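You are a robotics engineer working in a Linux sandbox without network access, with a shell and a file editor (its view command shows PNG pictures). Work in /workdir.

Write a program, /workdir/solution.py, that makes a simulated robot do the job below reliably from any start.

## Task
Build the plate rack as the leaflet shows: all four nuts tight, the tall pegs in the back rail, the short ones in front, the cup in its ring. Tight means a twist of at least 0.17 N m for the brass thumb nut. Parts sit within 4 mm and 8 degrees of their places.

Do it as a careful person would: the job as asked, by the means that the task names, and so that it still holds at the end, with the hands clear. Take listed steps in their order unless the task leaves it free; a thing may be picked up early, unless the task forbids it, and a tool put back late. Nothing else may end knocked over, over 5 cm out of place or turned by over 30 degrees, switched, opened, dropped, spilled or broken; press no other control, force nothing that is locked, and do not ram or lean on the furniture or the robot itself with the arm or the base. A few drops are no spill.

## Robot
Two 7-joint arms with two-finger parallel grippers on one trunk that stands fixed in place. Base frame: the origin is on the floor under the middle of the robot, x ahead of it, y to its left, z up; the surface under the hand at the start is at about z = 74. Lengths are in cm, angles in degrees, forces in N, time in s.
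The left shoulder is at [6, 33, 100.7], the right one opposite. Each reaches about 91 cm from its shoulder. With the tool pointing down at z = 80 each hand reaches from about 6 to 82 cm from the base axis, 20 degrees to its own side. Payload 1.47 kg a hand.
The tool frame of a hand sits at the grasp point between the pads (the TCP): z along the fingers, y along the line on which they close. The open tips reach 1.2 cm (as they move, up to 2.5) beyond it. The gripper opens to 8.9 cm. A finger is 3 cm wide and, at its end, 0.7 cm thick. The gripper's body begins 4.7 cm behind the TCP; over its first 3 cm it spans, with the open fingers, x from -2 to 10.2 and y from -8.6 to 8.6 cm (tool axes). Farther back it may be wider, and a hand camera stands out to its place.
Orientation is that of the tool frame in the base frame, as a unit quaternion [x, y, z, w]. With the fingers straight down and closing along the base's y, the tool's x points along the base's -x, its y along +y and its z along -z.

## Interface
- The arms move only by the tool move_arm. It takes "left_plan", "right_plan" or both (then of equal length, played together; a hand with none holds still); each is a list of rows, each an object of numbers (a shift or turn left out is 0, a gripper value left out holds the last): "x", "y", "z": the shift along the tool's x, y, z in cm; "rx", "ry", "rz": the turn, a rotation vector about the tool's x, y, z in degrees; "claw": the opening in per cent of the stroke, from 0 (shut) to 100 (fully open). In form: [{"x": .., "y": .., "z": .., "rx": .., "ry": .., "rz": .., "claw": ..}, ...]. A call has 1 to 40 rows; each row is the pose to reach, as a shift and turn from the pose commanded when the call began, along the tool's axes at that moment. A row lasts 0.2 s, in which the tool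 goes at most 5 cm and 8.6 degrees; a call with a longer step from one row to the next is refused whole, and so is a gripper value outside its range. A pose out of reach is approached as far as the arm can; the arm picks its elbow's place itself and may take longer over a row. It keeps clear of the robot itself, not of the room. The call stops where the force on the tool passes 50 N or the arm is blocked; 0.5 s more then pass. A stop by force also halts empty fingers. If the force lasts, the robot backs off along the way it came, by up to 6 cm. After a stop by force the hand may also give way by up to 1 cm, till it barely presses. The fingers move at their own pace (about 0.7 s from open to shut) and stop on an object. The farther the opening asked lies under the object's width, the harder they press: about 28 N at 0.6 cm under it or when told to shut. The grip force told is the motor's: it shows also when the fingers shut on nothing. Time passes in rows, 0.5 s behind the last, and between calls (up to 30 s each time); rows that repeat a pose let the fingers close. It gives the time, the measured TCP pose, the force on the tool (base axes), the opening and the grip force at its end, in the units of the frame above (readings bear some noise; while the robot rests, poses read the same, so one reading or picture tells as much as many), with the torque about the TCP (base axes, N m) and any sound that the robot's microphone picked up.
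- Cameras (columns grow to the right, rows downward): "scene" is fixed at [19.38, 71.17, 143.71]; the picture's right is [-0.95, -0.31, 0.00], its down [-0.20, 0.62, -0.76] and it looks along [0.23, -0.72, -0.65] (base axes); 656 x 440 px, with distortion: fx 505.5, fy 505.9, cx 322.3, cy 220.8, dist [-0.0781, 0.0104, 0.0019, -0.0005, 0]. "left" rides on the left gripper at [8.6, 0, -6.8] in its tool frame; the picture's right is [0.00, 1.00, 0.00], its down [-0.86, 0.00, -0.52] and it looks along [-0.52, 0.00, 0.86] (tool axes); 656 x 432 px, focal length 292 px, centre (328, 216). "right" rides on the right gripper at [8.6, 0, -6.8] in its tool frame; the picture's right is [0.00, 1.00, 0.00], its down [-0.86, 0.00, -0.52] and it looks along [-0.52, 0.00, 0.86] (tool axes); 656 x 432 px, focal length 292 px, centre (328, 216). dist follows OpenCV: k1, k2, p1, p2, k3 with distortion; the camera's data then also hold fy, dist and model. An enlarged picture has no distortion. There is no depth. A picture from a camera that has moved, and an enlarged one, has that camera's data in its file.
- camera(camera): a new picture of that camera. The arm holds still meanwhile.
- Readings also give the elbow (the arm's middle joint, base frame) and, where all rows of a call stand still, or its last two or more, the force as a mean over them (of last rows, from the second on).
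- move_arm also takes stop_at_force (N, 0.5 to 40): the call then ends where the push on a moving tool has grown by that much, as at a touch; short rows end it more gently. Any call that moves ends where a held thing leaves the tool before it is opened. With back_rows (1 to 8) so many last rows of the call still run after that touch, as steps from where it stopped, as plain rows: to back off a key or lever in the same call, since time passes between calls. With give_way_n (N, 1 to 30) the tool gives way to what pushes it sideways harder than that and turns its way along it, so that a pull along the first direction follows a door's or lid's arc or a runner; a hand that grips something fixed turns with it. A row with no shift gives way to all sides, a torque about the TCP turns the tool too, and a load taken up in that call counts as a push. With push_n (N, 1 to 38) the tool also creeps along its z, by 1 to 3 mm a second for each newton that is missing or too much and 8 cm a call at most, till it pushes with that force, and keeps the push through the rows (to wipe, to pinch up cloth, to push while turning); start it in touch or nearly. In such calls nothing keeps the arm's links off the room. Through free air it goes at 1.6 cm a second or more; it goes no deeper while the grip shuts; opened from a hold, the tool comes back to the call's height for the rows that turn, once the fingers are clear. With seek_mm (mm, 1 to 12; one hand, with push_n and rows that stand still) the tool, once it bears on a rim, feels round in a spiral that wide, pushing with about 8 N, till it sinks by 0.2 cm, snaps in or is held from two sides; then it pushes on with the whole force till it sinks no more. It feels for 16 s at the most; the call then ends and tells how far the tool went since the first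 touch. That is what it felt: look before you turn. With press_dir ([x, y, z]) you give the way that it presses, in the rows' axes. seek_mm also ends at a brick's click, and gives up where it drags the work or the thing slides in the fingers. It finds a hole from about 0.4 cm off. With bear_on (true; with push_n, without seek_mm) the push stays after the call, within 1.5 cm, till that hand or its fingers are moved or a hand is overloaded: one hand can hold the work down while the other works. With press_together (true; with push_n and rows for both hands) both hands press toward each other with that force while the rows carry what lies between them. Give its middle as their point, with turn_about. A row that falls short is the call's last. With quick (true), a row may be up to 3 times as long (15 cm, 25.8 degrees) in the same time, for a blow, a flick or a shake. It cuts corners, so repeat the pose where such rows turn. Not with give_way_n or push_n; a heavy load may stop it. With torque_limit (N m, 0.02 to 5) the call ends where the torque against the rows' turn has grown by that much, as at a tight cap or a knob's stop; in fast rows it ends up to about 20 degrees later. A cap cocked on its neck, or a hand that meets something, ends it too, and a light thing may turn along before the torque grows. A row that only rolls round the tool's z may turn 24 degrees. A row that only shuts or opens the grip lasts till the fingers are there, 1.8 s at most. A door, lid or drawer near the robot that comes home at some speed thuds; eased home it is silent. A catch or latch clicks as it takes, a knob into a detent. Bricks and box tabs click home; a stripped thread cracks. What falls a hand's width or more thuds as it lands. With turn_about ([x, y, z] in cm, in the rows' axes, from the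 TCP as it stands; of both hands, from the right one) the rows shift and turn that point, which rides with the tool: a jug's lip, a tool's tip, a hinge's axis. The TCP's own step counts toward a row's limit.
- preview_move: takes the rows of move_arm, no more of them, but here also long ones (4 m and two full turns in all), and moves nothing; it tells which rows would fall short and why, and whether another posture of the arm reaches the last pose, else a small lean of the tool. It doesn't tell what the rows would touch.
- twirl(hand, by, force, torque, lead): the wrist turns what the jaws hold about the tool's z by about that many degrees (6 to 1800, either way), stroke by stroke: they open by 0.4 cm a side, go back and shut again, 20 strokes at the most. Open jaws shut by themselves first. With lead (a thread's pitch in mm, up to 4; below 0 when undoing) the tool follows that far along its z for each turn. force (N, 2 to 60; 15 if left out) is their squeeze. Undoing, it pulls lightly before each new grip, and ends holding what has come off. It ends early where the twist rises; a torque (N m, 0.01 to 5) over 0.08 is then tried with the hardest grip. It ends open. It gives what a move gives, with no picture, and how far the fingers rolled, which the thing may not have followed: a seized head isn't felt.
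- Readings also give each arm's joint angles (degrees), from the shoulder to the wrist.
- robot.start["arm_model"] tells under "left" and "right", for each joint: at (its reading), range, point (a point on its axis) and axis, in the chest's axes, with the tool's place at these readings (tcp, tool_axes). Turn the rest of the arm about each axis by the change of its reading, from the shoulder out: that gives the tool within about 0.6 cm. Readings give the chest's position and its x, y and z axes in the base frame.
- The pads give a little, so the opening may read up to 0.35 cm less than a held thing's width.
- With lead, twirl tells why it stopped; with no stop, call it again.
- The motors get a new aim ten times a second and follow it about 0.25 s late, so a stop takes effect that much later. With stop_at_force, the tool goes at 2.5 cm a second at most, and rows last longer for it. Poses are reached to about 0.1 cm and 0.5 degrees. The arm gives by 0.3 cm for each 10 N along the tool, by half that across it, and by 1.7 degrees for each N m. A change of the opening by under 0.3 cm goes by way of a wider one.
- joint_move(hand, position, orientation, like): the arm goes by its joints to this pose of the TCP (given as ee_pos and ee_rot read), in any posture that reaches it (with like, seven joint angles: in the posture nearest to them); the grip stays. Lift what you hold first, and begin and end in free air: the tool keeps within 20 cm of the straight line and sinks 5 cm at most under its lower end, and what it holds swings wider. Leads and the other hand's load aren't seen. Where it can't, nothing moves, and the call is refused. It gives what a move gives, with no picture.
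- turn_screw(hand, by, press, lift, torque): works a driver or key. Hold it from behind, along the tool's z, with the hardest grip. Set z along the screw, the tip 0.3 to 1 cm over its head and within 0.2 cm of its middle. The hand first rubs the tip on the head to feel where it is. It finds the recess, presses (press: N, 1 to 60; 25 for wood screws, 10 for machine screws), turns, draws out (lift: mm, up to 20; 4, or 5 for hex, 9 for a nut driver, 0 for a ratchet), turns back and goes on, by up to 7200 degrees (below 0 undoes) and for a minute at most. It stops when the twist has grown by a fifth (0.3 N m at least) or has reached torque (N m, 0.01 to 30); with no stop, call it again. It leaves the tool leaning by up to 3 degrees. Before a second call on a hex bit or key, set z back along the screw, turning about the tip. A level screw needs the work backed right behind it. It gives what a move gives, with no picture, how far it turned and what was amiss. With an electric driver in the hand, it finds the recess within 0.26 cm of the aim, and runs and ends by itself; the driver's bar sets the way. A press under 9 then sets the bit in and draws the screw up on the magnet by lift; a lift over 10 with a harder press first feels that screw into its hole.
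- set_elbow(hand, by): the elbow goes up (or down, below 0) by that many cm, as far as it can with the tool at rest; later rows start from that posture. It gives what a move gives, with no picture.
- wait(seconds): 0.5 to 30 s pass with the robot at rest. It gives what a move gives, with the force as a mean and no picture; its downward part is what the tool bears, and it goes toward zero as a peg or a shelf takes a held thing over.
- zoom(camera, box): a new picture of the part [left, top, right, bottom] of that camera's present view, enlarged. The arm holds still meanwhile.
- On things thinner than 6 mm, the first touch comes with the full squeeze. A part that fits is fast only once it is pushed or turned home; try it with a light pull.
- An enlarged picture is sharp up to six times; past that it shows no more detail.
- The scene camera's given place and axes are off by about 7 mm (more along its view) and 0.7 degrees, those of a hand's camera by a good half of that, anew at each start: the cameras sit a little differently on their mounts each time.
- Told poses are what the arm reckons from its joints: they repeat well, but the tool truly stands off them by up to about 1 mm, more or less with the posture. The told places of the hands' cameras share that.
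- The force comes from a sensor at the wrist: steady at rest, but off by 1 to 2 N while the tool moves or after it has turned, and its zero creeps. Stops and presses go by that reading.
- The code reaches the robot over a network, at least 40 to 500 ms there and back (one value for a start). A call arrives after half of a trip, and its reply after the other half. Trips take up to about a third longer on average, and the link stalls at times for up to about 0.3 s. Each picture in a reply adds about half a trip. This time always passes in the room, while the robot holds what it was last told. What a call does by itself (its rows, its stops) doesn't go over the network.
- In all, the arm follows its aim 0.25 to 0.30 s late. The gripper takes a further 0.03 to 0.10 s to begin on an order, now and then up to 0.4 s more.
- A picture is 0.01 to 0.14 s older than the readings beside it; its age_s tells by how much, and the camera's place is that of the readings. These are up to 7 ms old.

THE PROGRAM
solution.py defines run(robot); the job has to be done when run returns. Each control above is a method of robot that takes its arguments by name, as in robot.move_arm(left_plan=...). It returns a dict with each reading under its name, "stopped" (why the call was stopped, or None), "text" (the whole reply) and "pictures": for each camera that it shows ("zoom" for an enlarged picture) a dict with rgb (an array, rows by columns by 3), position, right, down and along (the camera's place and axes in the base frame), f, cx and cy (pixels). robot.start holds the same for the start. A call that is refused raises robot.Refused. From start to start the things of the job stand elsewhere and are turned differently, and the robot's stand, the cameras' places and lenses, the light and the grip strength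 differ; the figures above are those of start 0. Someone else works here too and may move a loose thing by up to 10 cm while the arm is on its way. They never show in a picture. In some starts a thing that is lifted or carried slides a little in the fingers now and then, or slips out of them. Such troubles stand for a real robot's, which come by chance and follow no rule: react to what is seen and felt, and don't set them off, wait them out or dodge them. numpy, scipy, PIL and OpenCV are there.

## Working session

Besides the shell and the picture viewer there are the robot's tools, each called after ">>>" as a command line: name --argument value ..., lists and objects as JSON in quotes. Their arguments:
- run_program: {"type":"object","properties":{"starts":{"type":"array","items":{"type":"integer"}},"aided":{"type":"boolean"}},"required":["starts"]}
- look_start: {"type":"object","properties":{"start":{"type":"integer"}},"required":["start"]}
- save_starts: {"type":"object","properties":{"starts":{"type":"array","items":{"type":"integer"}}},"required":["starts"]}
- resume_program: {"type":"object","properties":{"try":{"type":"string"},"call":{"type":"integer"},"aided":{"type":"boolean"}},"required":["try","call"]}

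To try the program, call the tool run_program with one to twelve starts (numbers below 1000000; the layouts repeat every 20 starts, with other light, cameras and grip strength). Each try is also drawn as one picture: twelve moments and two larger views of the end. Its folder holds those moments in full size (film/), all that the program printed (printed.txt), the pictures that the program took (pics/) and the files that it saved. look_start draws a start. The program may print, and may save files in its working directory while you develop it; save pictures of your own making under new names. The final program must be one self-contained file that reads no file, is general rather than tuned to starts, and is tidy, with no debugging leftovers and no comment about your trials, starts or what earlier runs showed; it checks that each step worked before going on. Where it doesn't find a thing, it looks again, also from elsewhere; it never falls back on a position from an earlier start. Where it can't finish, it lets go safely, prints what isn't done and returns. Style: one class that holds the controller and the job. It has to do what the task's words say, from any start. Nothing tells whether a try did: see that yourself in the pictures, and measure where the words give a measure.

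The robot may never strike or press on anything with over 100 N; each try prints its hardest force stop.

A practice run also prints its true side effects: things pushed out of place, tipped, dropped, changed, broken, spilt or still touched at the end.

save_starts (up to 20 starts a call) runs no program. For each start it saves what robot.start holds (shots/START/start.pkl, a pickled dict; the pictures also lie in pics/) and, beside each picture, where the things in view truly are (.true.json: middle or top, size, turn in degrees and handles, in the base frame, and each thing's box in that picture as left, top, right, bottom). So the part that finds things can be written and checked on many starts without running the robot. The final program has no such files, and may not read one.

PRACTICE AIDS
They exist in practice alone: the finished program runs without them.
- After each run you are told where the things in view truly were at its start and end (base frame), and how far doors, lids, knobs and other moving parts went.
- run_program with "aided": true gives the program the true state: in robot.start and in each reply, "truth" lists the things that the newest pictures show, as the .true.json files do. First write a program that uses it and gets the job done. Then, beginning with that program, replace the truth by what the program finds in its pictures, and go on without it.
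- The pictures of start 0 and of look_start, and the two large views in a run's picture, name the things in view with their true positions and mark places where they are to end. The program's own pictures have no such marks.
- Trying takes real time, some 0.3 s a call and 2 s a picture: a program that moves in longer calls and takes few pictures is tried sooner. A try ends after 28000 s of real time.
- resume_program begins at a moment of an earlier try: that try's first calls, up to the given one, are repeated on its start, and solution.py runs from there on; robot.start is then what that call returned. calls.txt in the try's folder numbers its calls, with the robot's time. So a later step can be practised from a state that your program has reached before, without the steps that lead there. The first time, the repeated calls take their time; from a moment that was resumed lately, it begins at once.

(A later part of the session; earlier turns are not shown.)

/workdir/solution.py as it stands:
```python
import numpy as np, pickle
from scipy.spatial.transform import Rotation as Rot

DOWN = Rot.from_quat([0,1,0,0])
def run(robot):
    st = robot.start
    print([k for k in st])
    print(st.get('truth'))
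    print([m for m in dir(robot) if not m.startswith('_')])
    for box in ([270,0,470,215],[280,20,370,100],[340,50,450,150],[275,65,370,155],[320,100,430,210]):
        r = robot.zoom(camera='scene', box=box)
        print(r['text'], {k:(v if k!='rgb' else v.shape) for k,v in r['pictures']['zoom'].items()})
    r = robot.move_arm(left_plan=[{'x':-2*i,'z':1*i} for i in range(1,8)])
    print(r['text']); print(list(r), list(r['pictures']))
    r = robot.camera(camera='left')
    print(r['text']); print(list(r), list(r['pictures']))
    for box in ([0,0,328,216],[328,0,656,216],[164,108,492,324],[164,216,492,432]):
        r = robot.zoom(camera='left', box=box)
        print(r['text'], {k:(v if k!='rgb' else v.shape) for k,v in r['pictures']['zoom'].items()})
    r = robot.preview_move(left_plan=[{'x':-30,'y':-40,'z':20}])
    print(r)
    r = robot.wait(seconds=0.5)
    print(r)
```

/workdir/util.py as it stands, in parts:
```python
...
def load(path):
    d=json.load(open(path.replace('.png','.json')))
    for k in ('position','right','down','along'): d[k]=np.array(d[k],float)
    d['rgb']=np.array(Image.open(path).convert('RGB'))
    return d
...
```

View /workdir/pics/m.png

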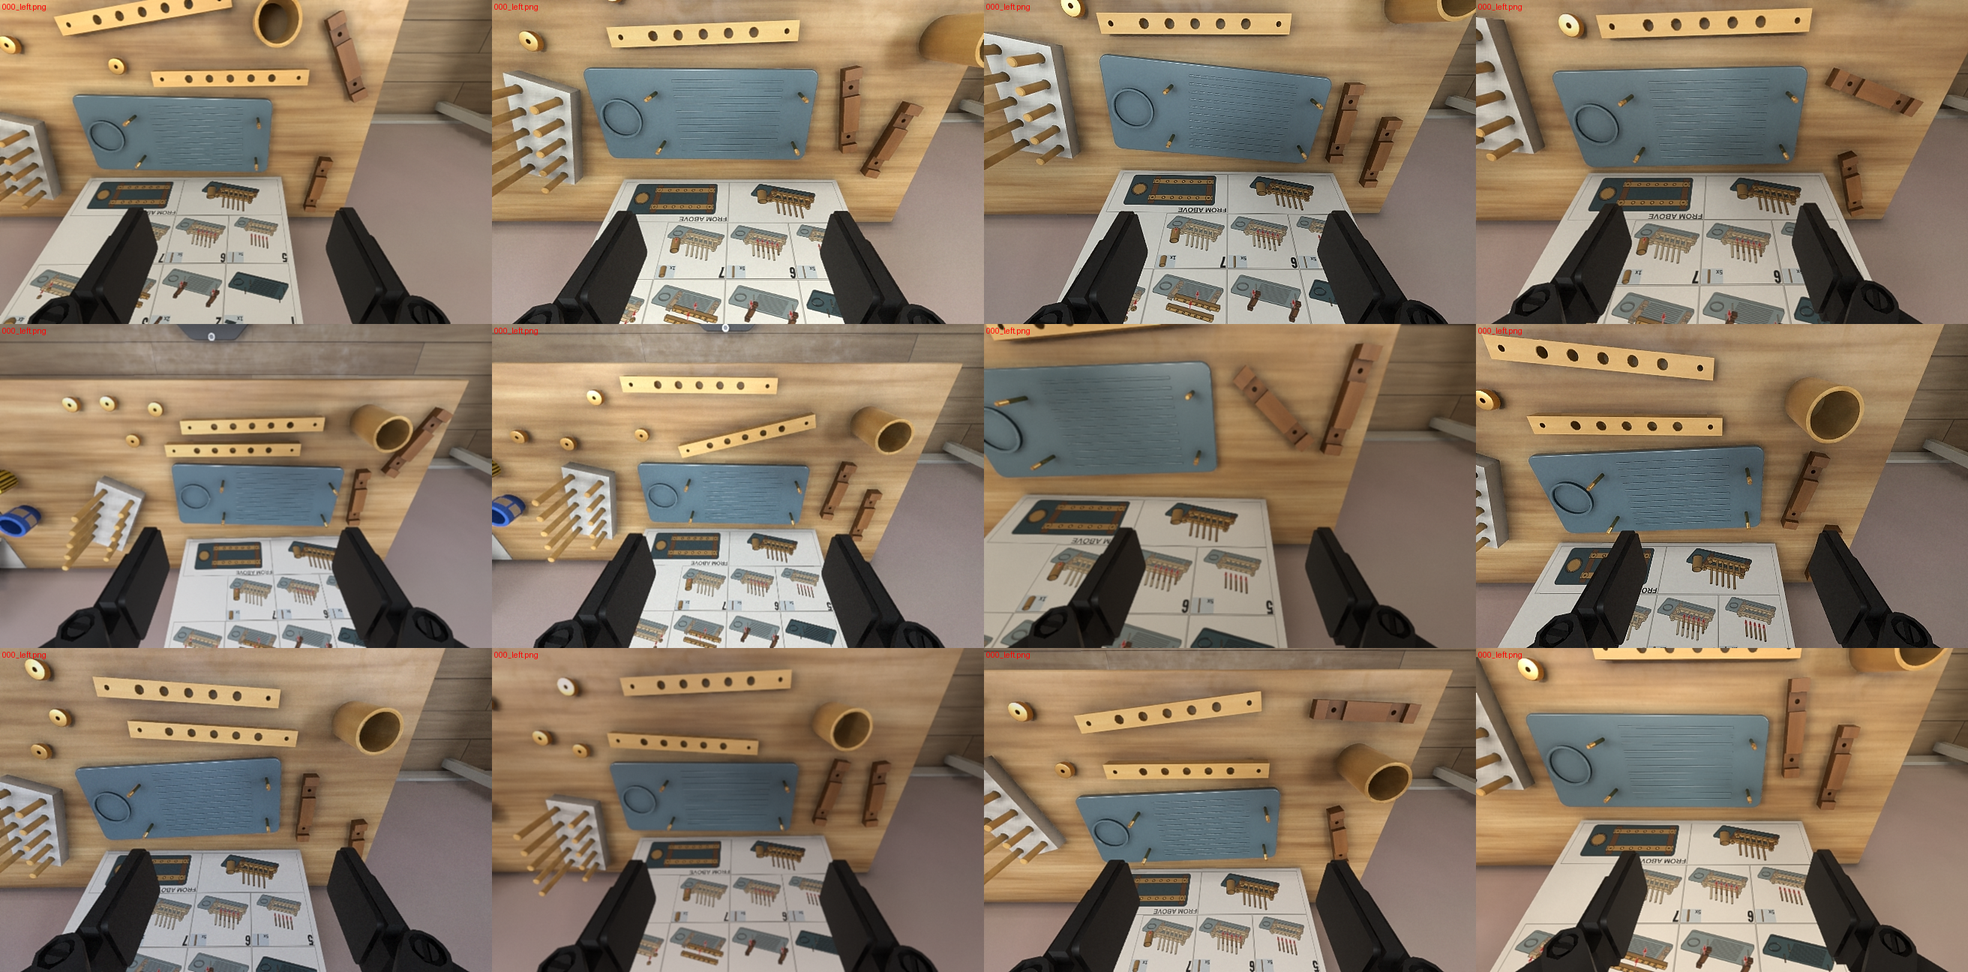

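```bash
cd /workdir && python3 -c "
import pickle
for s in range(20):
    d=pickle.load(open(f'shots/{s}/start.pkl','rb'))
    print(s,d['left_joint angles'],d['left_elbow'],d['left_ee_rot'],'|',d['right_joint angles'],d['right_elbow'],d['right_ee_rot'])
"
cat > base.py <<'EOF'
import numpy as np, pickle, time, os
from scipy.spatial.transform import Rotation as Rot

def rot(yaw, tilt=0.0):
    return (Rot.from_euler('z', yaw, degrees=True) * Rot.from_euler('x', 180, degrees=True) * Rot.from_euler('y', tilt, degrees=True)).as_matrix()

class Base:
    def __init__(s, robot):
        s.r = robot; s.st = dict(robot.start); s.shots = []
        s.sh = {'left': np.array([6, 33.]), 'right': np.array([6, -33.])}
    def pose(s, h):
        return np.array(s.st[h + '_ee_pos']), Rot.from_quat(s.st[h + '_ee_rot']).as_matrix()
    def yaw(s, h):
        p, R = s.pose(h)
        y = np.degrees(np.arctan2(R[0, 1], -R[1, 1]))
        d = p[:2] - s.sh[h]
        g = np.degrees(np.arctan2(d[1], d[0])) + s.st[h + '_joint angles'][6] * (1 if h == 'left' else -1)
        return y + 360 * round((g - y) / 360), np.degrees(np.arctan2(R[2, 0], -R[2, 2]))
    def call(s, name, **k):
        r = getattr(s.r, name)(**k)
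        s.st.update(r)
        return r
    def brief(s, h, r):
        skip = ('text','truth','pictures','chest position','chest axes')
        o = 'right' if h == 'left' else 'left'
        return ' '.join(f"{k.replace(h+'_','')}={v}" for k, v in r.items() if k not in skip and not k.startswith(o) and v is not None)
    def go(s, h, pos, yaw=None, tilt=None, claw=None, step=3.5, still=2, **k):
        y0, t0 = s.yaw(h)
        yaw = y0 if yaw is None else yaw; tilt = t0 if tilt is None else tilt
        pa = s.pose(h)[0]; pos = np.array(pos, float)
        n = int(max(np.linalg.norm(pos - pa) / step, np.hypot(yaw - y0, tilt - t0) / 7)) + 1
        P = [(pa + (pos - pa) * f, rot(y0 + (yaw - y0) * f, t0 + (tilt - t0) * f)) for f in np.arange(1, n + 1) / n]
        P += [P[-1]] * still
        m = 24 if abs(yaw - y0) > 160 else 40
        while P:
            p0, R0 = s.pose(h); rows = []
            for p, R in P[:m]:
                row = dict(zip(('x', 'y', 'z', 'rx', 'ry', 'rz'), map(float, np.r_[R0.T @ (p - p0), Rot.from_matrix(R0.T @ R).as_rotvec(degrees=True)])))
                if claw is not None: row['claw'] = float(min(100, claw / 8.9 * 100))
                rows.append(row)
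            P = P[m:]
            r = s.call('move_arm', **{h + '_plan': rows}, **k)
            if r['stopped']: break
        print('go', h, np.round(pos, 2), round(yaw, 1), round(tilt, 1), k, '->', s.brief(h, r))
        return r
    def rows(s, h, rows, **k):
        r = s.call('move_arm', **{h + '_plan': rows}, **k)
        print('rows', h, rows[-1], k, '->', s.brief(h, r))
        return r
    def shot(s, h, at=None, zoom=1, tag=''):
        if at is None:
            p = s.r.camera(camera=h)['pictures'][h]
        else:
            t, R = s.pose(h)
            c = R.T @ (np.array(at) - t) - [8.6, 0, -6.8]
            d = c @ [-.517, 0, .856]
            u, v = 328 + 292 * c[1] / d, 216 + 292 * (c @ [-.856, 0, -.517]) / d
            w, hh = 328 / zoom, 216 / zoom
            u, v = np.clip(u, w, 656 - w), np.clip(v, hh, 432 - hh)
            p = s.r.zoom(camera=h, box=[int(u - w), int(v - hh), int(u + w), int(v + hh)])['pictures']['zoom']
        p = dict(p, hand=h, tag=tag, ee_pos=s.st.get(h + '_ee_pos'), ee_rot=s.st.get(h + '_ee_rot'), opening=s.st.get(h + '_opening'), q=s.st.get(h + '_joint angles'))
        s.shots.append(p)
        return p
    def save(s):
        pickle.dump(s.shots, open('shots.pkl', 'wb'))
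EOF
cat base.py > solution.py; cat >> solution.py <<'EOF'
def run(robot):
    b = Base(robot); L='left'; R='right'
    print(os.getcwd(), os.listdir('.'), os.cpu_count())
    t=time.time()
    b.go(L,[36,10,100],-180,0); b.shot(L,tag='cal')
    b.go(L,[42,12,96],-135,0); b.shot(L,tag='cal')
    b.go(L,[44,8,92],-90,0); b.shot(L,tag='cal')
    b.go(L,[44,8,100],-45,10); b.shot(L,tag='cal')
    b.go(L,[47,8,96],0,0); b.shot(L,tag='cal')
    print(time.time()-t)
    b.go(L,[50,8,86],0,0); b.shot(L,tag='cal')
    b.go(L,[52.9,20.8,85],0,0); b.shot(L,tag='cal'); b.shot(L,[48.8,20.9,77.5],5,'stud'); b.shot(L,[57.2,20.8,77.5],5,'stud')
    b.go(L,[50,-5,85],0,0); b.shot(L,tag='cal'); b.shot(L,[52.5,-7,75.5],3,'ring')
    b.go(L,[36,6,85],0,0); b.shot(L,tag='cal'); b.shot(L,[36.8,6.2,76],5,'railhole'); b.shot(L,[35.5,17.1,76],5,'railend')
    b.go(L,[44,8,92],45,0); b.shot(L,tag='cal')
    b.go(L,[44,14,92],90,0); b.shot(L,tag='cal')
    b.go(L,[48.7,31,85],90,0); b.shot(L,tag='cal'); b.shot(L,[48.7,28.8,75],2.5,'bearer'); b.shot(L,[44.5,29.2,75],6,'bearer'); b.shot(L,[34.3,32.9,79],2,'cup')
    b.go(L,[48,30,92],0,0); b.shot(L,tag='cal'); b.shot(L,[48.7,28.8,75],3,'bearer'); b.shot(L,[34.3,32.9,79],3,'cup')
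    b.go(L,[52,10,85],0,0)
    for c in (8.9,6,4,2.4,1.2,0):
        b.rows(L,[{'claw':c/8.9*100}]*3); b.shot(L,tag='fing')
    b.go(L,[40,30,100],0,0,claw=8.9)
    b.go(R,[32,-22,100],180,0); b.shot(R,tag='cal')
    b.go(R,[40,-22,100],90,0); b.shot(R,tag='cal')
    b.go(R,[44,-22,100],0,0); b.shot(R,tag='cal')
    b.go(R,[56,-27,92],0,0); b.shot(R,tag='cal'); b.shot(R,[53,-28,80],2,'pegs'); b.shot(R,[53.2,-30.8,85.9],6,'pegs')
    b.go(R,[38,-22,92],0,0); b.shot(R,tag='cal'); b.shot(R,[38,-23,75],6,'nut')
    b.go(R,[38,-21,92],90,0)
    b.go(R,[38,-21,80],90,0,claw=3); b.shot(R,tag='cal'); b.shot(R,[38,-23.3,75],5,'nut')
    print(time.time()-t)
    b.save()
EOF
```

```text
0 [40.0, -10.0, -12.7, 121.5, -2.4, 68.3, -151.6] [6.69, 33.9, 130.41] [-0.001, 1.0, 0.0, 0.0] | [88.9, -34.6, -63.3, 119.2, -31.0, 79.8, -143.6] [10.4, -47.79, 126.2] [0.0, 1.0, 0.0, 0.0]
1 [-62.6, -42.0, 36.8, 126.7, 23.5, 89.2, 146.1] [1.19, 16.93, 125.28] [0.001, 1.0, 0.001, -0.001] | [20.7, 5.2, 16.7, 106.2, -1.6, 68.7, -142.1] [12.71, -28.9, 129.39] [-0.001, 1.0, 0.0, 0.0]
2 [32.0, -34.7, -16.5, 127.4, -9.3, 86.2, -161.1] [-3.9, 40.9, 127.72] [-0.001, 1.0, 0.0, 0.0] | [-23.7, 30.4, 48.3, 84.5, -23.0, 75.4, -153.5] [23.91, -36.59, 124.2] [0.0, 1.0, 0.0, 0.0]
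3 [37.4, -23.2, -16.4, 127.1, -6.6, 75.4, -156.0] [1.38, 38.41, 129.6] [-0.001, 1.0, 0.0, 0.0] | [103.4, -20.0, -72.3, 119.8, -20.6, 67.9, -139.7] [12.9, -40.1, 128.81] [0.0, 1.0, 0.0, 0.0]
4 [52.1, -9.0, -22.5, 115.4, -3.7, 73.0, -149.1] [7.68, 34.12, 130.4] [0.0, 1.0, 0.002, 0.0] | [81.5, -27.8, -48.6, 120.9, -20.8, 78.8, -139.5] [8.38, -44.09, 128.18] [-0.001, 1.0, 0.002, 0.002]
5 [39.4, -16.3, -14.7, 120.9, -4.3, 75.0, -153.6] [4.2, 36.21, 130.21] [0.0, 1.0, 0.0, 0.0] | [86.1, -22.6, -51.6, 116.5, -18.0, 78.5, -139.5] [9.6, -41.49, 128.99] [0.0, 1.0, -0.001, 0.001]
6 [39.0, -14.5, -14.2, 125.5, -3.7, 68.6, -153.4] [4.9, 35.51, 130.29] [0.0, 1.0, 0.0, -0.001] | [80.6, -32.1, -47.4, 121.8, -23.3, 81.7, -138.5] [7.82, -45.98, 127.39] [0.001, 1.0, 0.001, 0.001]
7 [51.2, -7.7, -21.7, 119.1, -3.0, 68.0, -149.3] [8.12, 33.5, 130.39] [0.001, 1.0, 0.0, 0.0] | [87.8, -46.4, -57.3, 121.2, -37.6, 88.6, -138.1] [9.7, -52.4, 123.01] [0.001, 1.0, 0.001, 0.002]
8 [82.8, -42.1, -46.4, 122.1, -29.0, 89.6, -135.0] [7.61, 50.3, 124.91] [-0.001, 1.0, -0.002, 0.001] | [40.8, -12.6, -2.3, 111.2, -0.5, 81.4, -141.2] [5.19, -33.99, 130.41] [0.001, 1.0, 0.0, 0.0]
9 [61.3, -25.9, -23.1, 120.8, -9.9, 83.3, -138.5] [3.7, 41.42, 129.21] [-0.001, 1.0, 0.0, 0.0] | [82.1, -28.8, -47.6, 117.3, -21.0, 83.4, -139.2] [8.4, -44.41, 128.11] [0.0, 1.0, -0.001, 0.0]
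10 [40.4, -9.4, -0.1, 107.5, 0.0, 81.9, -139.7] [6.3, 32.7, 130.5] [-0.001, 1.0, 0.0, 0.0] | [77.6, -35.6, -44.0, 120.5, -24.0, 87.1, -139.3] [6.6, -47.4, 126.7] [-0.001, 1.0, -0.001, 0.0]
11 [108.8, -46.5, -81.9, 105.2, -46.1, 85.2, -144.6] [17.6, 51.0, 121.39] [0.0, 1.0, 0.0, 0.0] | [52.8, -9.8, -24.4, 121.8, -4.4, 67.2, -149.6] [7.6, -34.5, 130.39] [0.0, 1.0, 0.0, -0.001]
12 [103.6, -33.7, -74.7, 118.4, -33.7, 74.4, -138.4] [14.5, 46.49, 125.78] [0.002, 1.0, -0.001, 0.001] | [83.0, -27.3, -48.0, 115.8, -20.1, 83.7, -139.4] [8.6, -43.69, 128.41] [0.0, 1.0, 0.0, 0.0]
13 [71.3, -28.2, -47.6, 122.0, -20.8, 78.6, -148.3] [6.2, 44.41, 128.2] [-0.001, 1.0, 0.0, 0.0] | [-37.9, 7.6, -3.2, 99.9, 0.5, 72.7, 139.0] [13.0, -38.81, 129.1] [0.002, 1.0, 0.001, -0.001]
14 [-64.1, -41.7, 41.8, 127.1, 26.5, 86.9, 148.1] [1.91, 16.59, 125.21] [0.0, 1.0, -0.001, 0.001] | [28.5, 2.6, 6.9, 107.8, -0.3, 69.5, -144.6] [11.49, -29.3, 129.7] [0.0, 1.0, 0.0, 0.0]
15 [65.9, -20.7, -43.5, 113.7, -14.3, 82.0, -153.7] [6.51, 40.7, 129.41] [0.0, 1.0, 0.0, 0.0] | [83.1, -27.9, -49.0, 118.7, -20.9, 81.0, -138.9] [8.7, -44.0, 128.19] [0.0, 1.0, 0.0, 0.001]
16 [36.4, -24.2, -15.4, 120.9, -6.3, 82.6, -156.9] [0.89, 38.5, 129.5] [0.0, 1.0, 0.0, 0.0] | [83.5, -16.7, -52.7, 124.1, -14.5, 66.8, -142.1] [9.6, -38.79, 129.69] [0.0, 1.0, 0.0, 0.001]
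17 [37.4, -21.2, -14.9, 118.7, -5.4, 81.8, -155.8] [2.22, 37.62, 129.91] [0.0, 1.0, 0.0, 0.0] | [53.6, -10.1, -24.8, 119.7, -4.5, 69.5, -149.3] [7.5, -34.58, 130.39] [0.0, 1.0, 0.0, 0.0]
18 [68.1, -25.2, -50.8, 122.3, -20.0, 75.2, -154.5] [6.21, 43.29, 128.6] [0.0, 1.0, 0.001, 0.0] | [60.6, -22.1, -21.7, 117.6, -8.0, 83.1, -138.7] [4.5, -39.61, 129.71] [0.0, 1.0, 0.0, 0.0]
19 [39.4, -14.3, -14.1, 122.9, -3.7, 71.1, -153.1] [5.01, 35.52, 130.4] [0.0, 1.0, 0.0, -0.001] | [-59.3, 38.1, 83.8, 95.7, -38.3, 81.7, -150.6] [20.02, -46.3, 123.4] [0.0, 1.0, 0.0, 0.0]
```

>>> run_program --starts '[0]' --aided true

```text
start 0: the program ran to its end; ended at 98 s after 67 calls; force stops 0; side effects: none; picture: runs/003_start0/film.png
truly, at the start (base frame, cm): blue drip board middle [52.7, 5.8, 76.8], turned -91.0 degrees; notched bearer middle [48.7, 28.8, 75.0], turned -96.0 degrees; peg rail middle [30.4, 6.2, 75.0], turned -87.0 degrees; notched bearer middle [55.9, 35.2, 75.0], turned -91.0 degrees; peg rail middle [36.8, 6.2, 75.0], turned -83.0 degrees; short peg middle [59.7, -24.4, 77.9], turned -83.0 degrees; short peg middle [56.1, -24.8, 77.9], turned -83.0 degrees; short peg middle [52.6, -25.3, 77.9], turned -83.0 degrees; short peg middle [49.0, -25.7, 77.9], turned -83.0 degrees; short peg middle [45.4, -26.1, 77.9], turned -83.0 degrees; tall peg middle [60.4, -29.9, 80.1], turned -83.0 degrees; tall peg middle [56.8, -30.4, 80.1], turned -83.0 degrees; tall peg middle [53.2, -30.8, 80.1], turned -83.0 degrees; tall peg middle [49.7, -31.2, 80.1], turned -83.0 degrees; tall peg middle [46.1, -31.7, 80.1], turned -83.0 degrees; cutlery cup middle [34.3, 32.9, 78.5], turned -77.0 degrees
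truly, at the end (base frame, cm): blue drip board middle [52.7, 5.8, 76.8], turned -91.0 degrees; notched bearer middle [48.7, 28.8, 75.0], turned -96.0 degrees; peg rail middle [30.4, 6.2, 75.0], turned -87.0 degrees; notched bearer middle [55.9, 35.2, 75.0], turned -91.0 degrees; peg rail middle [36.8, 6.2, 75.0], turned -83.0 degrees; short peg middle [56.1, -24.8, 77.9], turned -83.0 degrees; short peg middle [52.6, -25.3, 77.9], turned -83.0 degrees; short peg middle [49.0, -25.7, 77.9], turned -83.0 degrees; short peg middle [45.4, -26.1, 77.9], turned -83.0 degrees; tall peg middle [56.8, -30.4, 80.1], turned -83.0 degrees; tall peg middle [53.2, -30.8, 80.1], turned -83.0 degrees; tall peg middle [49.7, -31.2, 80.1], turned -83.0 degrees; cutlery cup middle [34.3, 32.9, 78.5], turned -77.0 degrees; brass thumb nut middle [31.4, -13.9, 74.7], turned -20.0 degrees; brass thumb nut middle [38.2, -23.4, 74.7], turned -107.0 degrees; brass thumb nut middle [32.4, -21.2, 74.7], turned 103.0 degrees
69, -0.03, -0.13] moment=[0.01, 0.0, -0.01] opening=8.89 finger_force=0.0 joint angles=[74.9, -52.6, -37.6, 143.4, -29.2, 83.6, -126.6] elbow=[3.7, -53.9, 121.81] right joints allow a turn about the tool's z of=[360.0, -100.0]
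go right [ 40. -22. 100.] 90 0 {} -> time=76.7 ee_pos=[40.03, -21.92, 100.03] ee_rot=[0.708, 0.706, -0.001, 0.0] ft_force=[-0.5, -0.1, -0.2] mean force=[-0.37, 0.15, 0.14] moment=[0.01, -0.06, 0.0] opening=8.89 finger_force=0.0 joint angles=[58.6, -28.3, -34.3, 133.2, -16.3, 71.6, -56.9] elbow=[3.31, -43.11, 128.6] right joints allow a turn about the tool's z of=[250.0, -170.0]
go right [ 44. -22. 100.] 0 0 {} -> time=81.4 ee_pos=[44.03, -22.01, 100.02] ee_rot=[1.0, 0.002, -0.001, -0.001] ft_force=[-0.5, 0.0, 0.0] mean force=[-0.49, 0.03, -0.06] moment=[0.01, -0.05, 0.0] opening=8.89 finger_force=0.0 joint angles=[43.9, -17.1, -25.0, 127.2, -7.5, 68.5, 22.5] elbow=[4.59, -37.41, 130.11] right joints allow a turn about the tool's z of=[160.0, -250.0]
go right [ 56. -27.  92.] 0 0 {} -> time=84.5 ee_pos=[56.0, -27.02, 91.99] ee_rot=[1.0, 0.002, -0.001, -0.001] ft_force=[-0.5, -0.1, 0.0] mean force=[0.01, 0.02, -0.01] moment=[0.03, -0.06, 0.0] opening=8.89 finger_force=0.0 joint angles=[37.5, 10.7, -32.4, 113.8, 6.9, 57.4, 1.6] elbow=[15.5, -29.3, 128.71] right joints allow a turn about the tool's z of=[210.0, -180.0]
go right [ 38. -22.  92.] 0 0 {} -> time=88.9 ee_pos=[37.93, -21.93, 91.88] ee_rot=[1.0, 0.0, 0.002, 0.0] ft_force=[-0.4, 0.0, 0.2] mean force=[-0.99, 0.18, 0.2] moment=[0.02, -0.06, 0.0] opening=8.89 finger_force=0.0 joint angles=[43.4, -24.5, -23.1, 147.2, -11.4, 55.9, 28.6] elbow=[1.81, -39.81, 129.4] right joints allow a turn about the tool's z of=[160.0, -250.0]
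go right [ 38. -21.  92.] 90 0 {} -> time=94.2 ee_pos=[38.1, -20.98, 92.01] ee_rot=[0.71, 0.705, 0.001, 0.0] ft_force=[-0.6, 0.1, 0.1] mean force=[-0.52, 0.1, 0.09] moment=[-0.01, -0.1, 0.0] opening=8.89 finger_force=0.1 joint angles=[61.1, -27.6, -38.3, 145.8, -19.7, 58.0, -52.7] elbow=[4.1, -43.3, 128.6] right joints allow a turn about the tool's z of=[250.0, -160.0]
go right [ 38. -21.  80.] 90 0 {} -> time=96.4 ee_pos=[37.97, -21.01, 79.99] ee_rot=[0.706, 0.708, -0.001, 0.001] ft_force=[-0.4, -0.1, 0.2] mean force=[0.12, 0.17, -0.25] moment=[0.02, -0.05, 0.0] opening=3.04 finger_force=0.1 joint angles=[66.3, -7.4, -47.4, 154.7, -10.9, 30.8, -61.5] elbow=[9.4, -34.81, 130.19] right joints allow a turn about the tool's z of=[240.0, -150.0]
94.63046145439148
```

```bash
cd /workdir; ls -la runs/003_start0; ls runs/003_start0/pics | wc -l; cut -c1-135 runs/003_start0/printed.txt | head -22
cat > show.py <<'EOF'
import sys,pickle,numpy as np,cv2,glob
from PIL import Image, ImageDraw
def shots(run):
    f=glob.glob(f'/workdir/runs/{run}*/shots.pkl')[0]
    S=pickle.load(open(f,'rb'))
    for s in S:
        if isinstance(s['rgb'],bytes): s['rgb']=cv2.imdecode(np.frombuffer(s['rgb'],np.uint8),1)
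    return S
def grid(ims,labels=None,cols=3,scale=1,out='/workdir/pics/m.png'):
    ims=[Image.fromarray(np.clip(i,0,255).astype(np.uint8)).convert('RGB') for i in ims]
    w=max(i.width for i in ims);h=max(i.height for i in ims)
    W=Image.new('RGB',(w*cols,h*((len(ims)+cols-1)//cols)))
    for k,i in enumerate(ims): W.paste(i,((k%cols)*w,(k//cols)*h))
    if scale!=1: W=W.resize((int(W.width*scale),int(W.height*scale)),Image.LANCZOS)
    d=ImageDraw.Draw(W)
    if labels:
        for k,l in enumerate(labels): d.text(((k%cols)*w*scale+3,(k//cols)*h*scale+3),str(l),fill=(0,255,0))
    W.save(out)
if __name__=='__main__':
    S=shots(sys.argv[1]); cols=int(sys.argv[2]); sc=float(sys.argv[3])
    idx=[]
    for a in sys.argv[4:]:
        if a[0].isdigit():
            idx+=list(range(int(a.split('-')[0]),min(len(S),int(a.split('-')[-1])+1)))
        else: idx+=[i for i,s in enumerate(S) if s['tag'].startswith(a)]
    grid([S[i]['rgb'] for i in idx],[f"{i} {S[i]['tag']}" for i in idx],cols,sc)
EOF
python3 show.py 003 3 1 stud ring railhole railend bearer cup
```

```text
total 33912
drwxr-xr-x 4 agent agent     4096 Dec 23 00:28 .
drwxr-xr-x 4 agent agent     4096 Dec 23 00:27 ..
-rw-r--r-- 1 agent agent     1152 Jan  1  1970 calls.txt
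drwxr-xr-x 2 agent agent     4096 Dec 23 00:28 film
-rw-r--r-- 1 agent agent  1506305 Jan  1  1970 film.png
drwxr-xr-x 2 agent agent     4096 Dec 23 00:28 pics
-rw-r--r-- 1 agent agent    10537 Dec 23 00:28 printed.txt
-rw-r--r-- 1 agent agent 33175863 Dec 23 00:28 shots.pkl
-rw-r--r-- 1 agent agent     5212 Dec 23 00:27 solution.py
84
/workdir/runs/003_start0 ['.link', 'solution.py', 'printed.txt', 'pics'] 2
go left [ 36.  10. 100.] -180 0 {} -> time=1.9 ee_pos=[35.97, 10.06, 99.98] ee_rot=[0.0, 1.0, 0.0, 0.0] ft_force=[-0.1, 0.3, -0.3] mean
go left [42. 12. 96.] -135 0 {} -> time=5.3 ee_pos=[42.07, 11.98, 96.02] ee_rot=[-0.382, 0.924, 0.001, 0.001] ft_force=[-1.2, -1.6, -1.
go left [44.  8. 92.] -90 0 {} -> time=8.7 ee_pos=[43.94, 7.93, 92.02] ee_rot=[-0.707, 0.708, -0.001, -0.004] ft_force=[-2.7, -1.9, -3.
go left [ 44.   8. 100.] -45 10 {} -> time=12.2 ee_pos=[44.04, 7.95, 100.01] ee_rot=[0.921, -0.38, 0.079, 0.03] ft_force=[-3.4, -2.3, -
go left [47.  8. 96.] 0 0 {} -> time=15.7 ee_pos=[47.01, 7.97, 95.97] ee_rot=[1.0, 0.0, 0.002, 0.003] ft_force=[-3.3, -3.0, -4.1] mean 
15.206856489181519
go left [50.  8. 86.] 0 0 {} -> time=18.3 ee_pos=[49.98, 8.06, 85.97] ee_rot=[1.0, -0.001, 0.001, -0.001] ft_force=[-3.9, -3.0, -4.2] m
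go left [52.9 20.8 85. ] 0 0 {} -> time=21.1 ee_pos=[52.88, 20.84, 85.04] ee_rot=[1.0, -0.001, 0.001, -0.001] ft_force=[-3.6, -2.8, -4.
go left [50. -5. 85.] 0 0 {} -> time=25.9 ee_pos=[50.02, -5.06, 85.07] ee_rot=[1.0, 0.0, -0.004, 0.0] ft_force=[-3.7, -2.7, -4.2] mean 
go left [36.  6. 85.] 0 0 {} -> time=29.7 ee_pos=[35.98, 5.97, 84.91] ee_rot=[1.0, 0.0, 0.001, -0.001] ft_force=[-3.4, -2.8, -4.4] mean
go left [44.  8. 92.] 45 0 {} -> time=34.4 ee_pos=[44.02, 8.08, 92.01] ee_rot=[0.923, 0.384, 0.0, 0.003] ft_force=[-3.0, -2.4, -4.2] me
go left [44. 14. 92.] 90 0 {} -> time=37.7 ee_pos=[44.0, 13.94, 92.05] ee_rot=[0.707, 0.707, 0.002, -0.003] ft_force=[-2.2, -2.2, -2.9]
go left [48.7 31.  85. ] 90 0 {} -> time=40.9 ee_pos=[48.68, 30.97, 84.95] ee_rot=[0.708, 0.707, -0.001, 0.002] ft_force=[-2.3, -2.1, -
go left [48. 30. 92.] 0 0 {} -> time=47.4 ee_pos=[48.03, 29.95, 91.97] ee_rot=[1.0, -0.001, 0.002, 0.0] ft_force=[-3.7, -3.0, -4.1] mea
go left [52. 10. 85.] 0 0 {} -> time=52.2 ee_pos=[51.99, 10.04, 84.97] ee_rot=[1.0, 0.001, -0.001, 0.0] ft_force=[-3.2, -3.2, -4.0] mea
rows left {'claw': 100.0} {} -> time=53.8 ee_pos=[51.98, 10.06, 84.97] ee_rot=[1.0, 0.001, -0.001, 0.0] ft_force=[-3.3, -2.9, -3.6] mea
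rows left {'claw': 67.41573033707866} {} -> time=56.4 ee_pos=[51.98, 10.06, 84.97] ee_rot=[1.0, 0.001, -0.001, 0.0] ft_force=[-3.3, -2.
rows left {'claw': 44.9438202247191} {} -> time=58.8 ee_pos=[51.98, 10.06, 84.97] ee_rot=[1.0, 0.001, -0.001, 0.0] ft_force=[-3.4, -2.6
rows left {'claw': 26.96629213483146} {} -> time=61.2 ee_pos=[51.98, 10.06, 84.97] ee_rot=[1.0, 0.001, -0.001, 0.0] ft_force=[-3.6, -2.
rows left {'claw': 13.48314606741573} {} -> time=63.6 ee_pos=[51.98, 10.06, 84.97] ee_rot=[1.0, 0.001, -0.001, 0.0] ft_force=[-3.6, -2.
rows left {'claw': 0.0} {} -> time=66.1 ee_pos=[51.98, 10.06, 84.97] ee_rot=[1.0, 0.001, -0.001, 0.0] ft_force=[-3.5, -2.6, -4.0] mean 
```

View /workdir/pics/m.png

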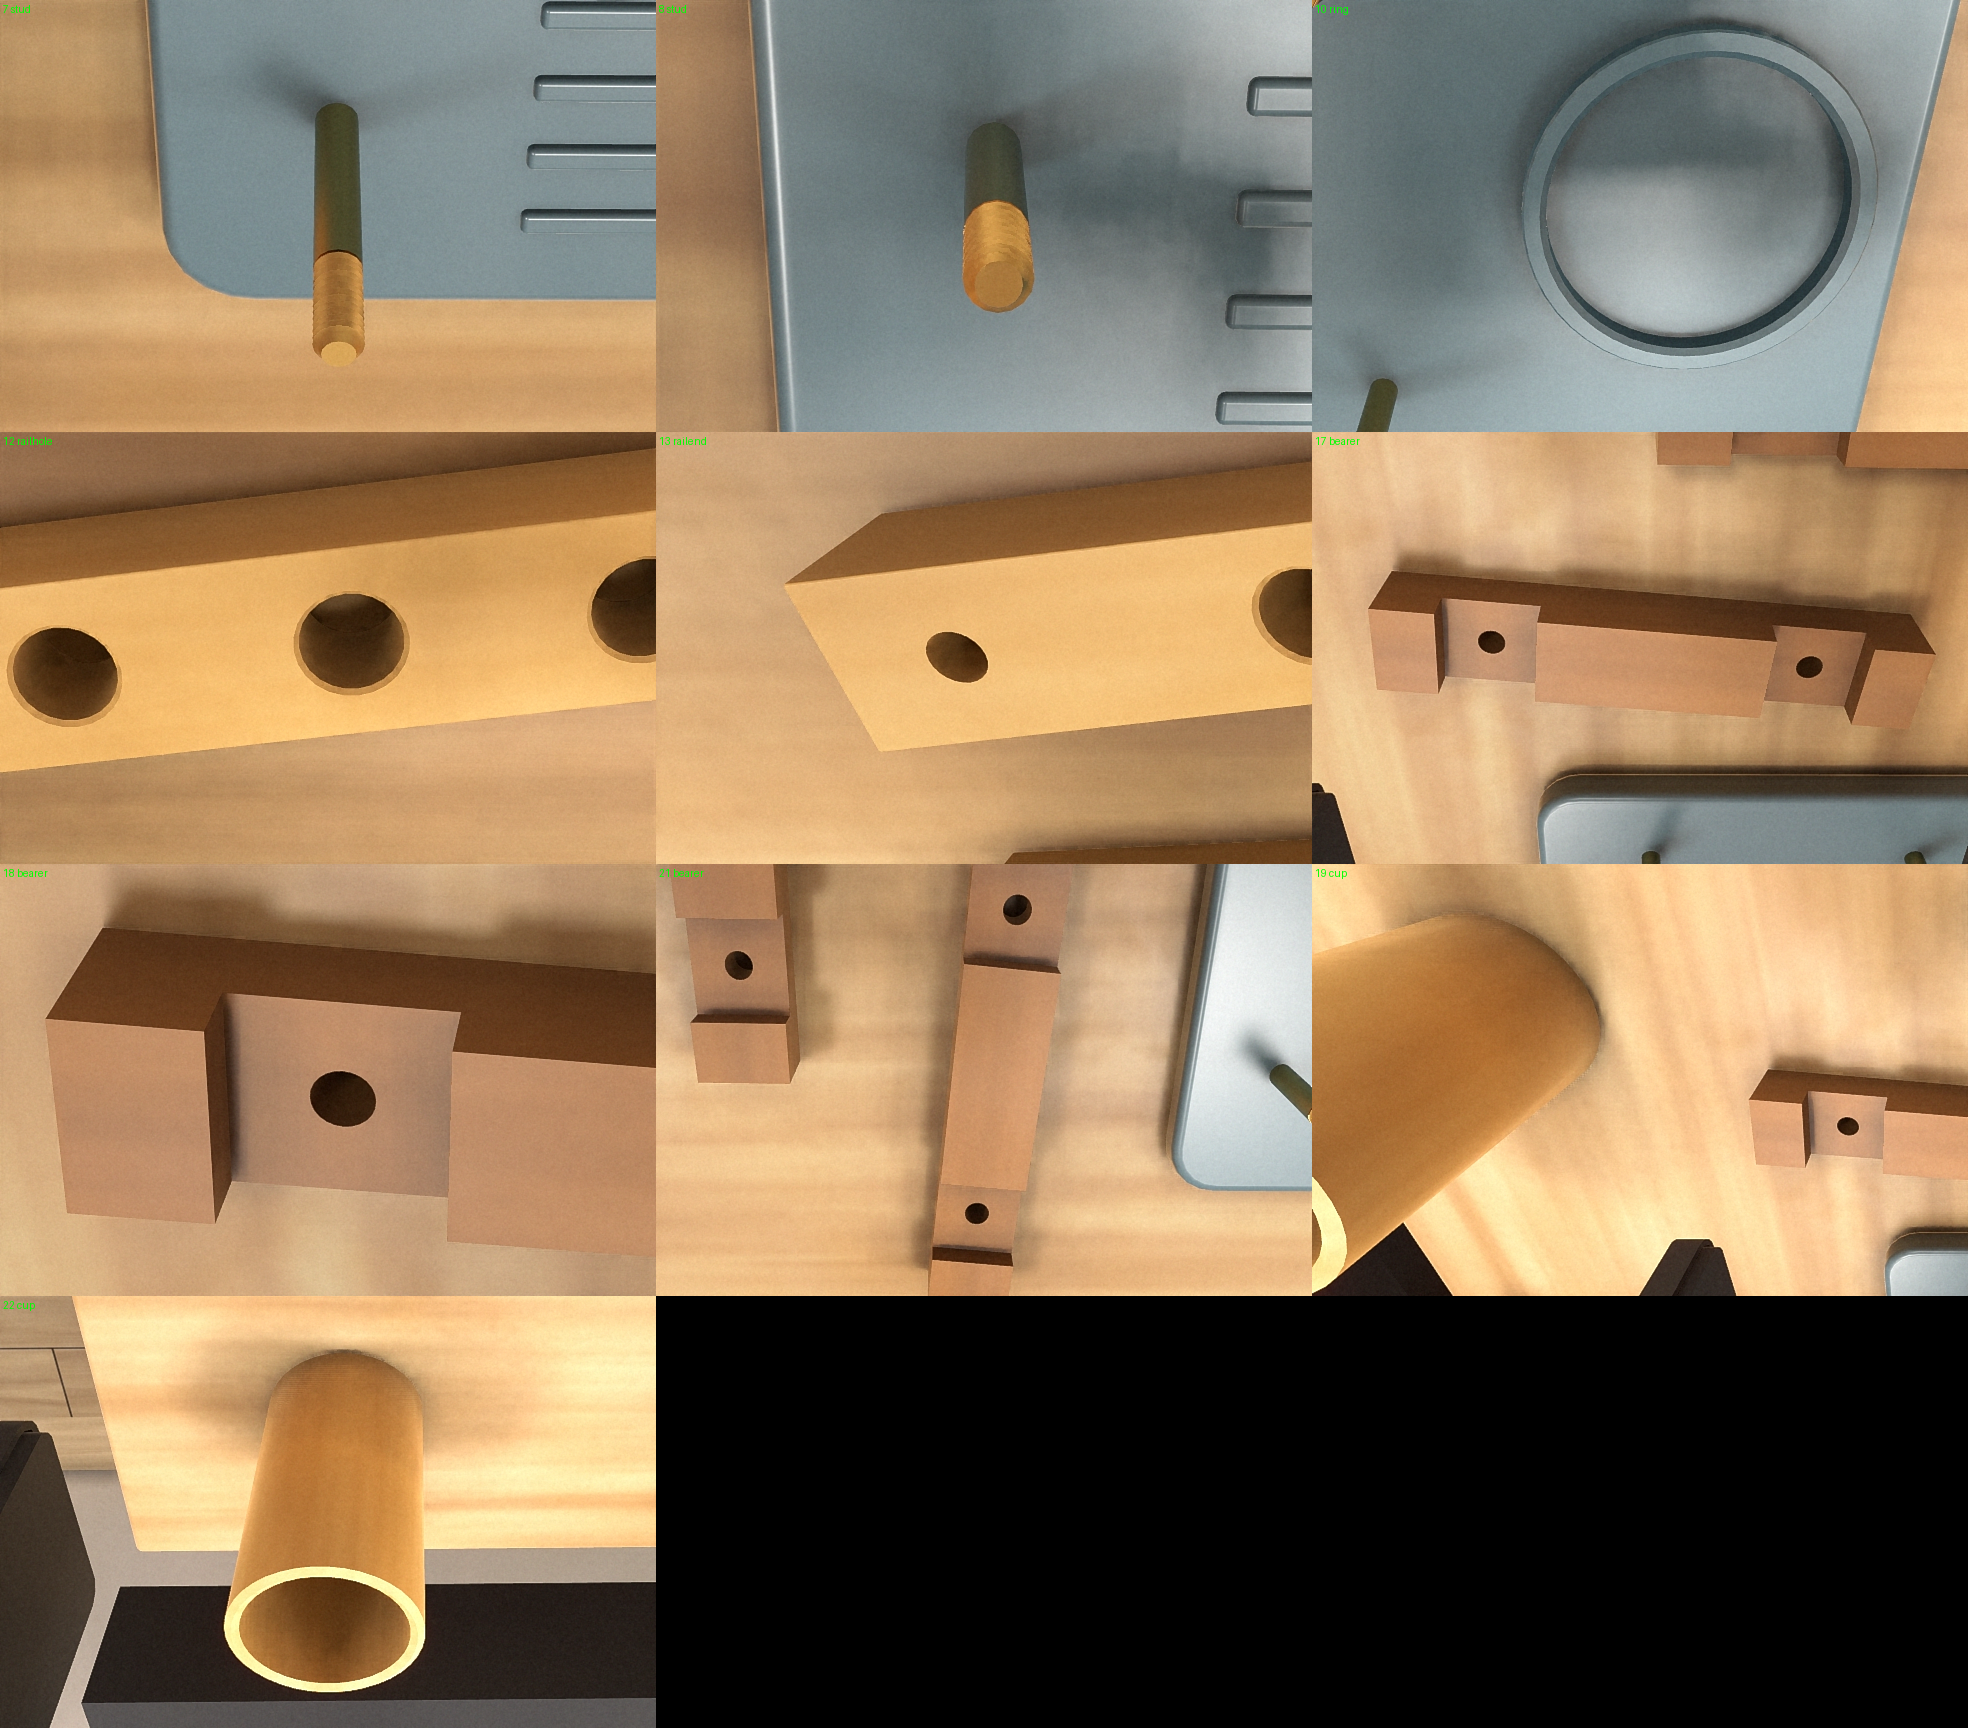

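```bash
cd /workdir && python3 show.py 003 4 0.72 cal; cp pics/m.png pics/m1.png; python3 show.py 003 4 0.72 fing pegs nut
```

```text
(no output)
```

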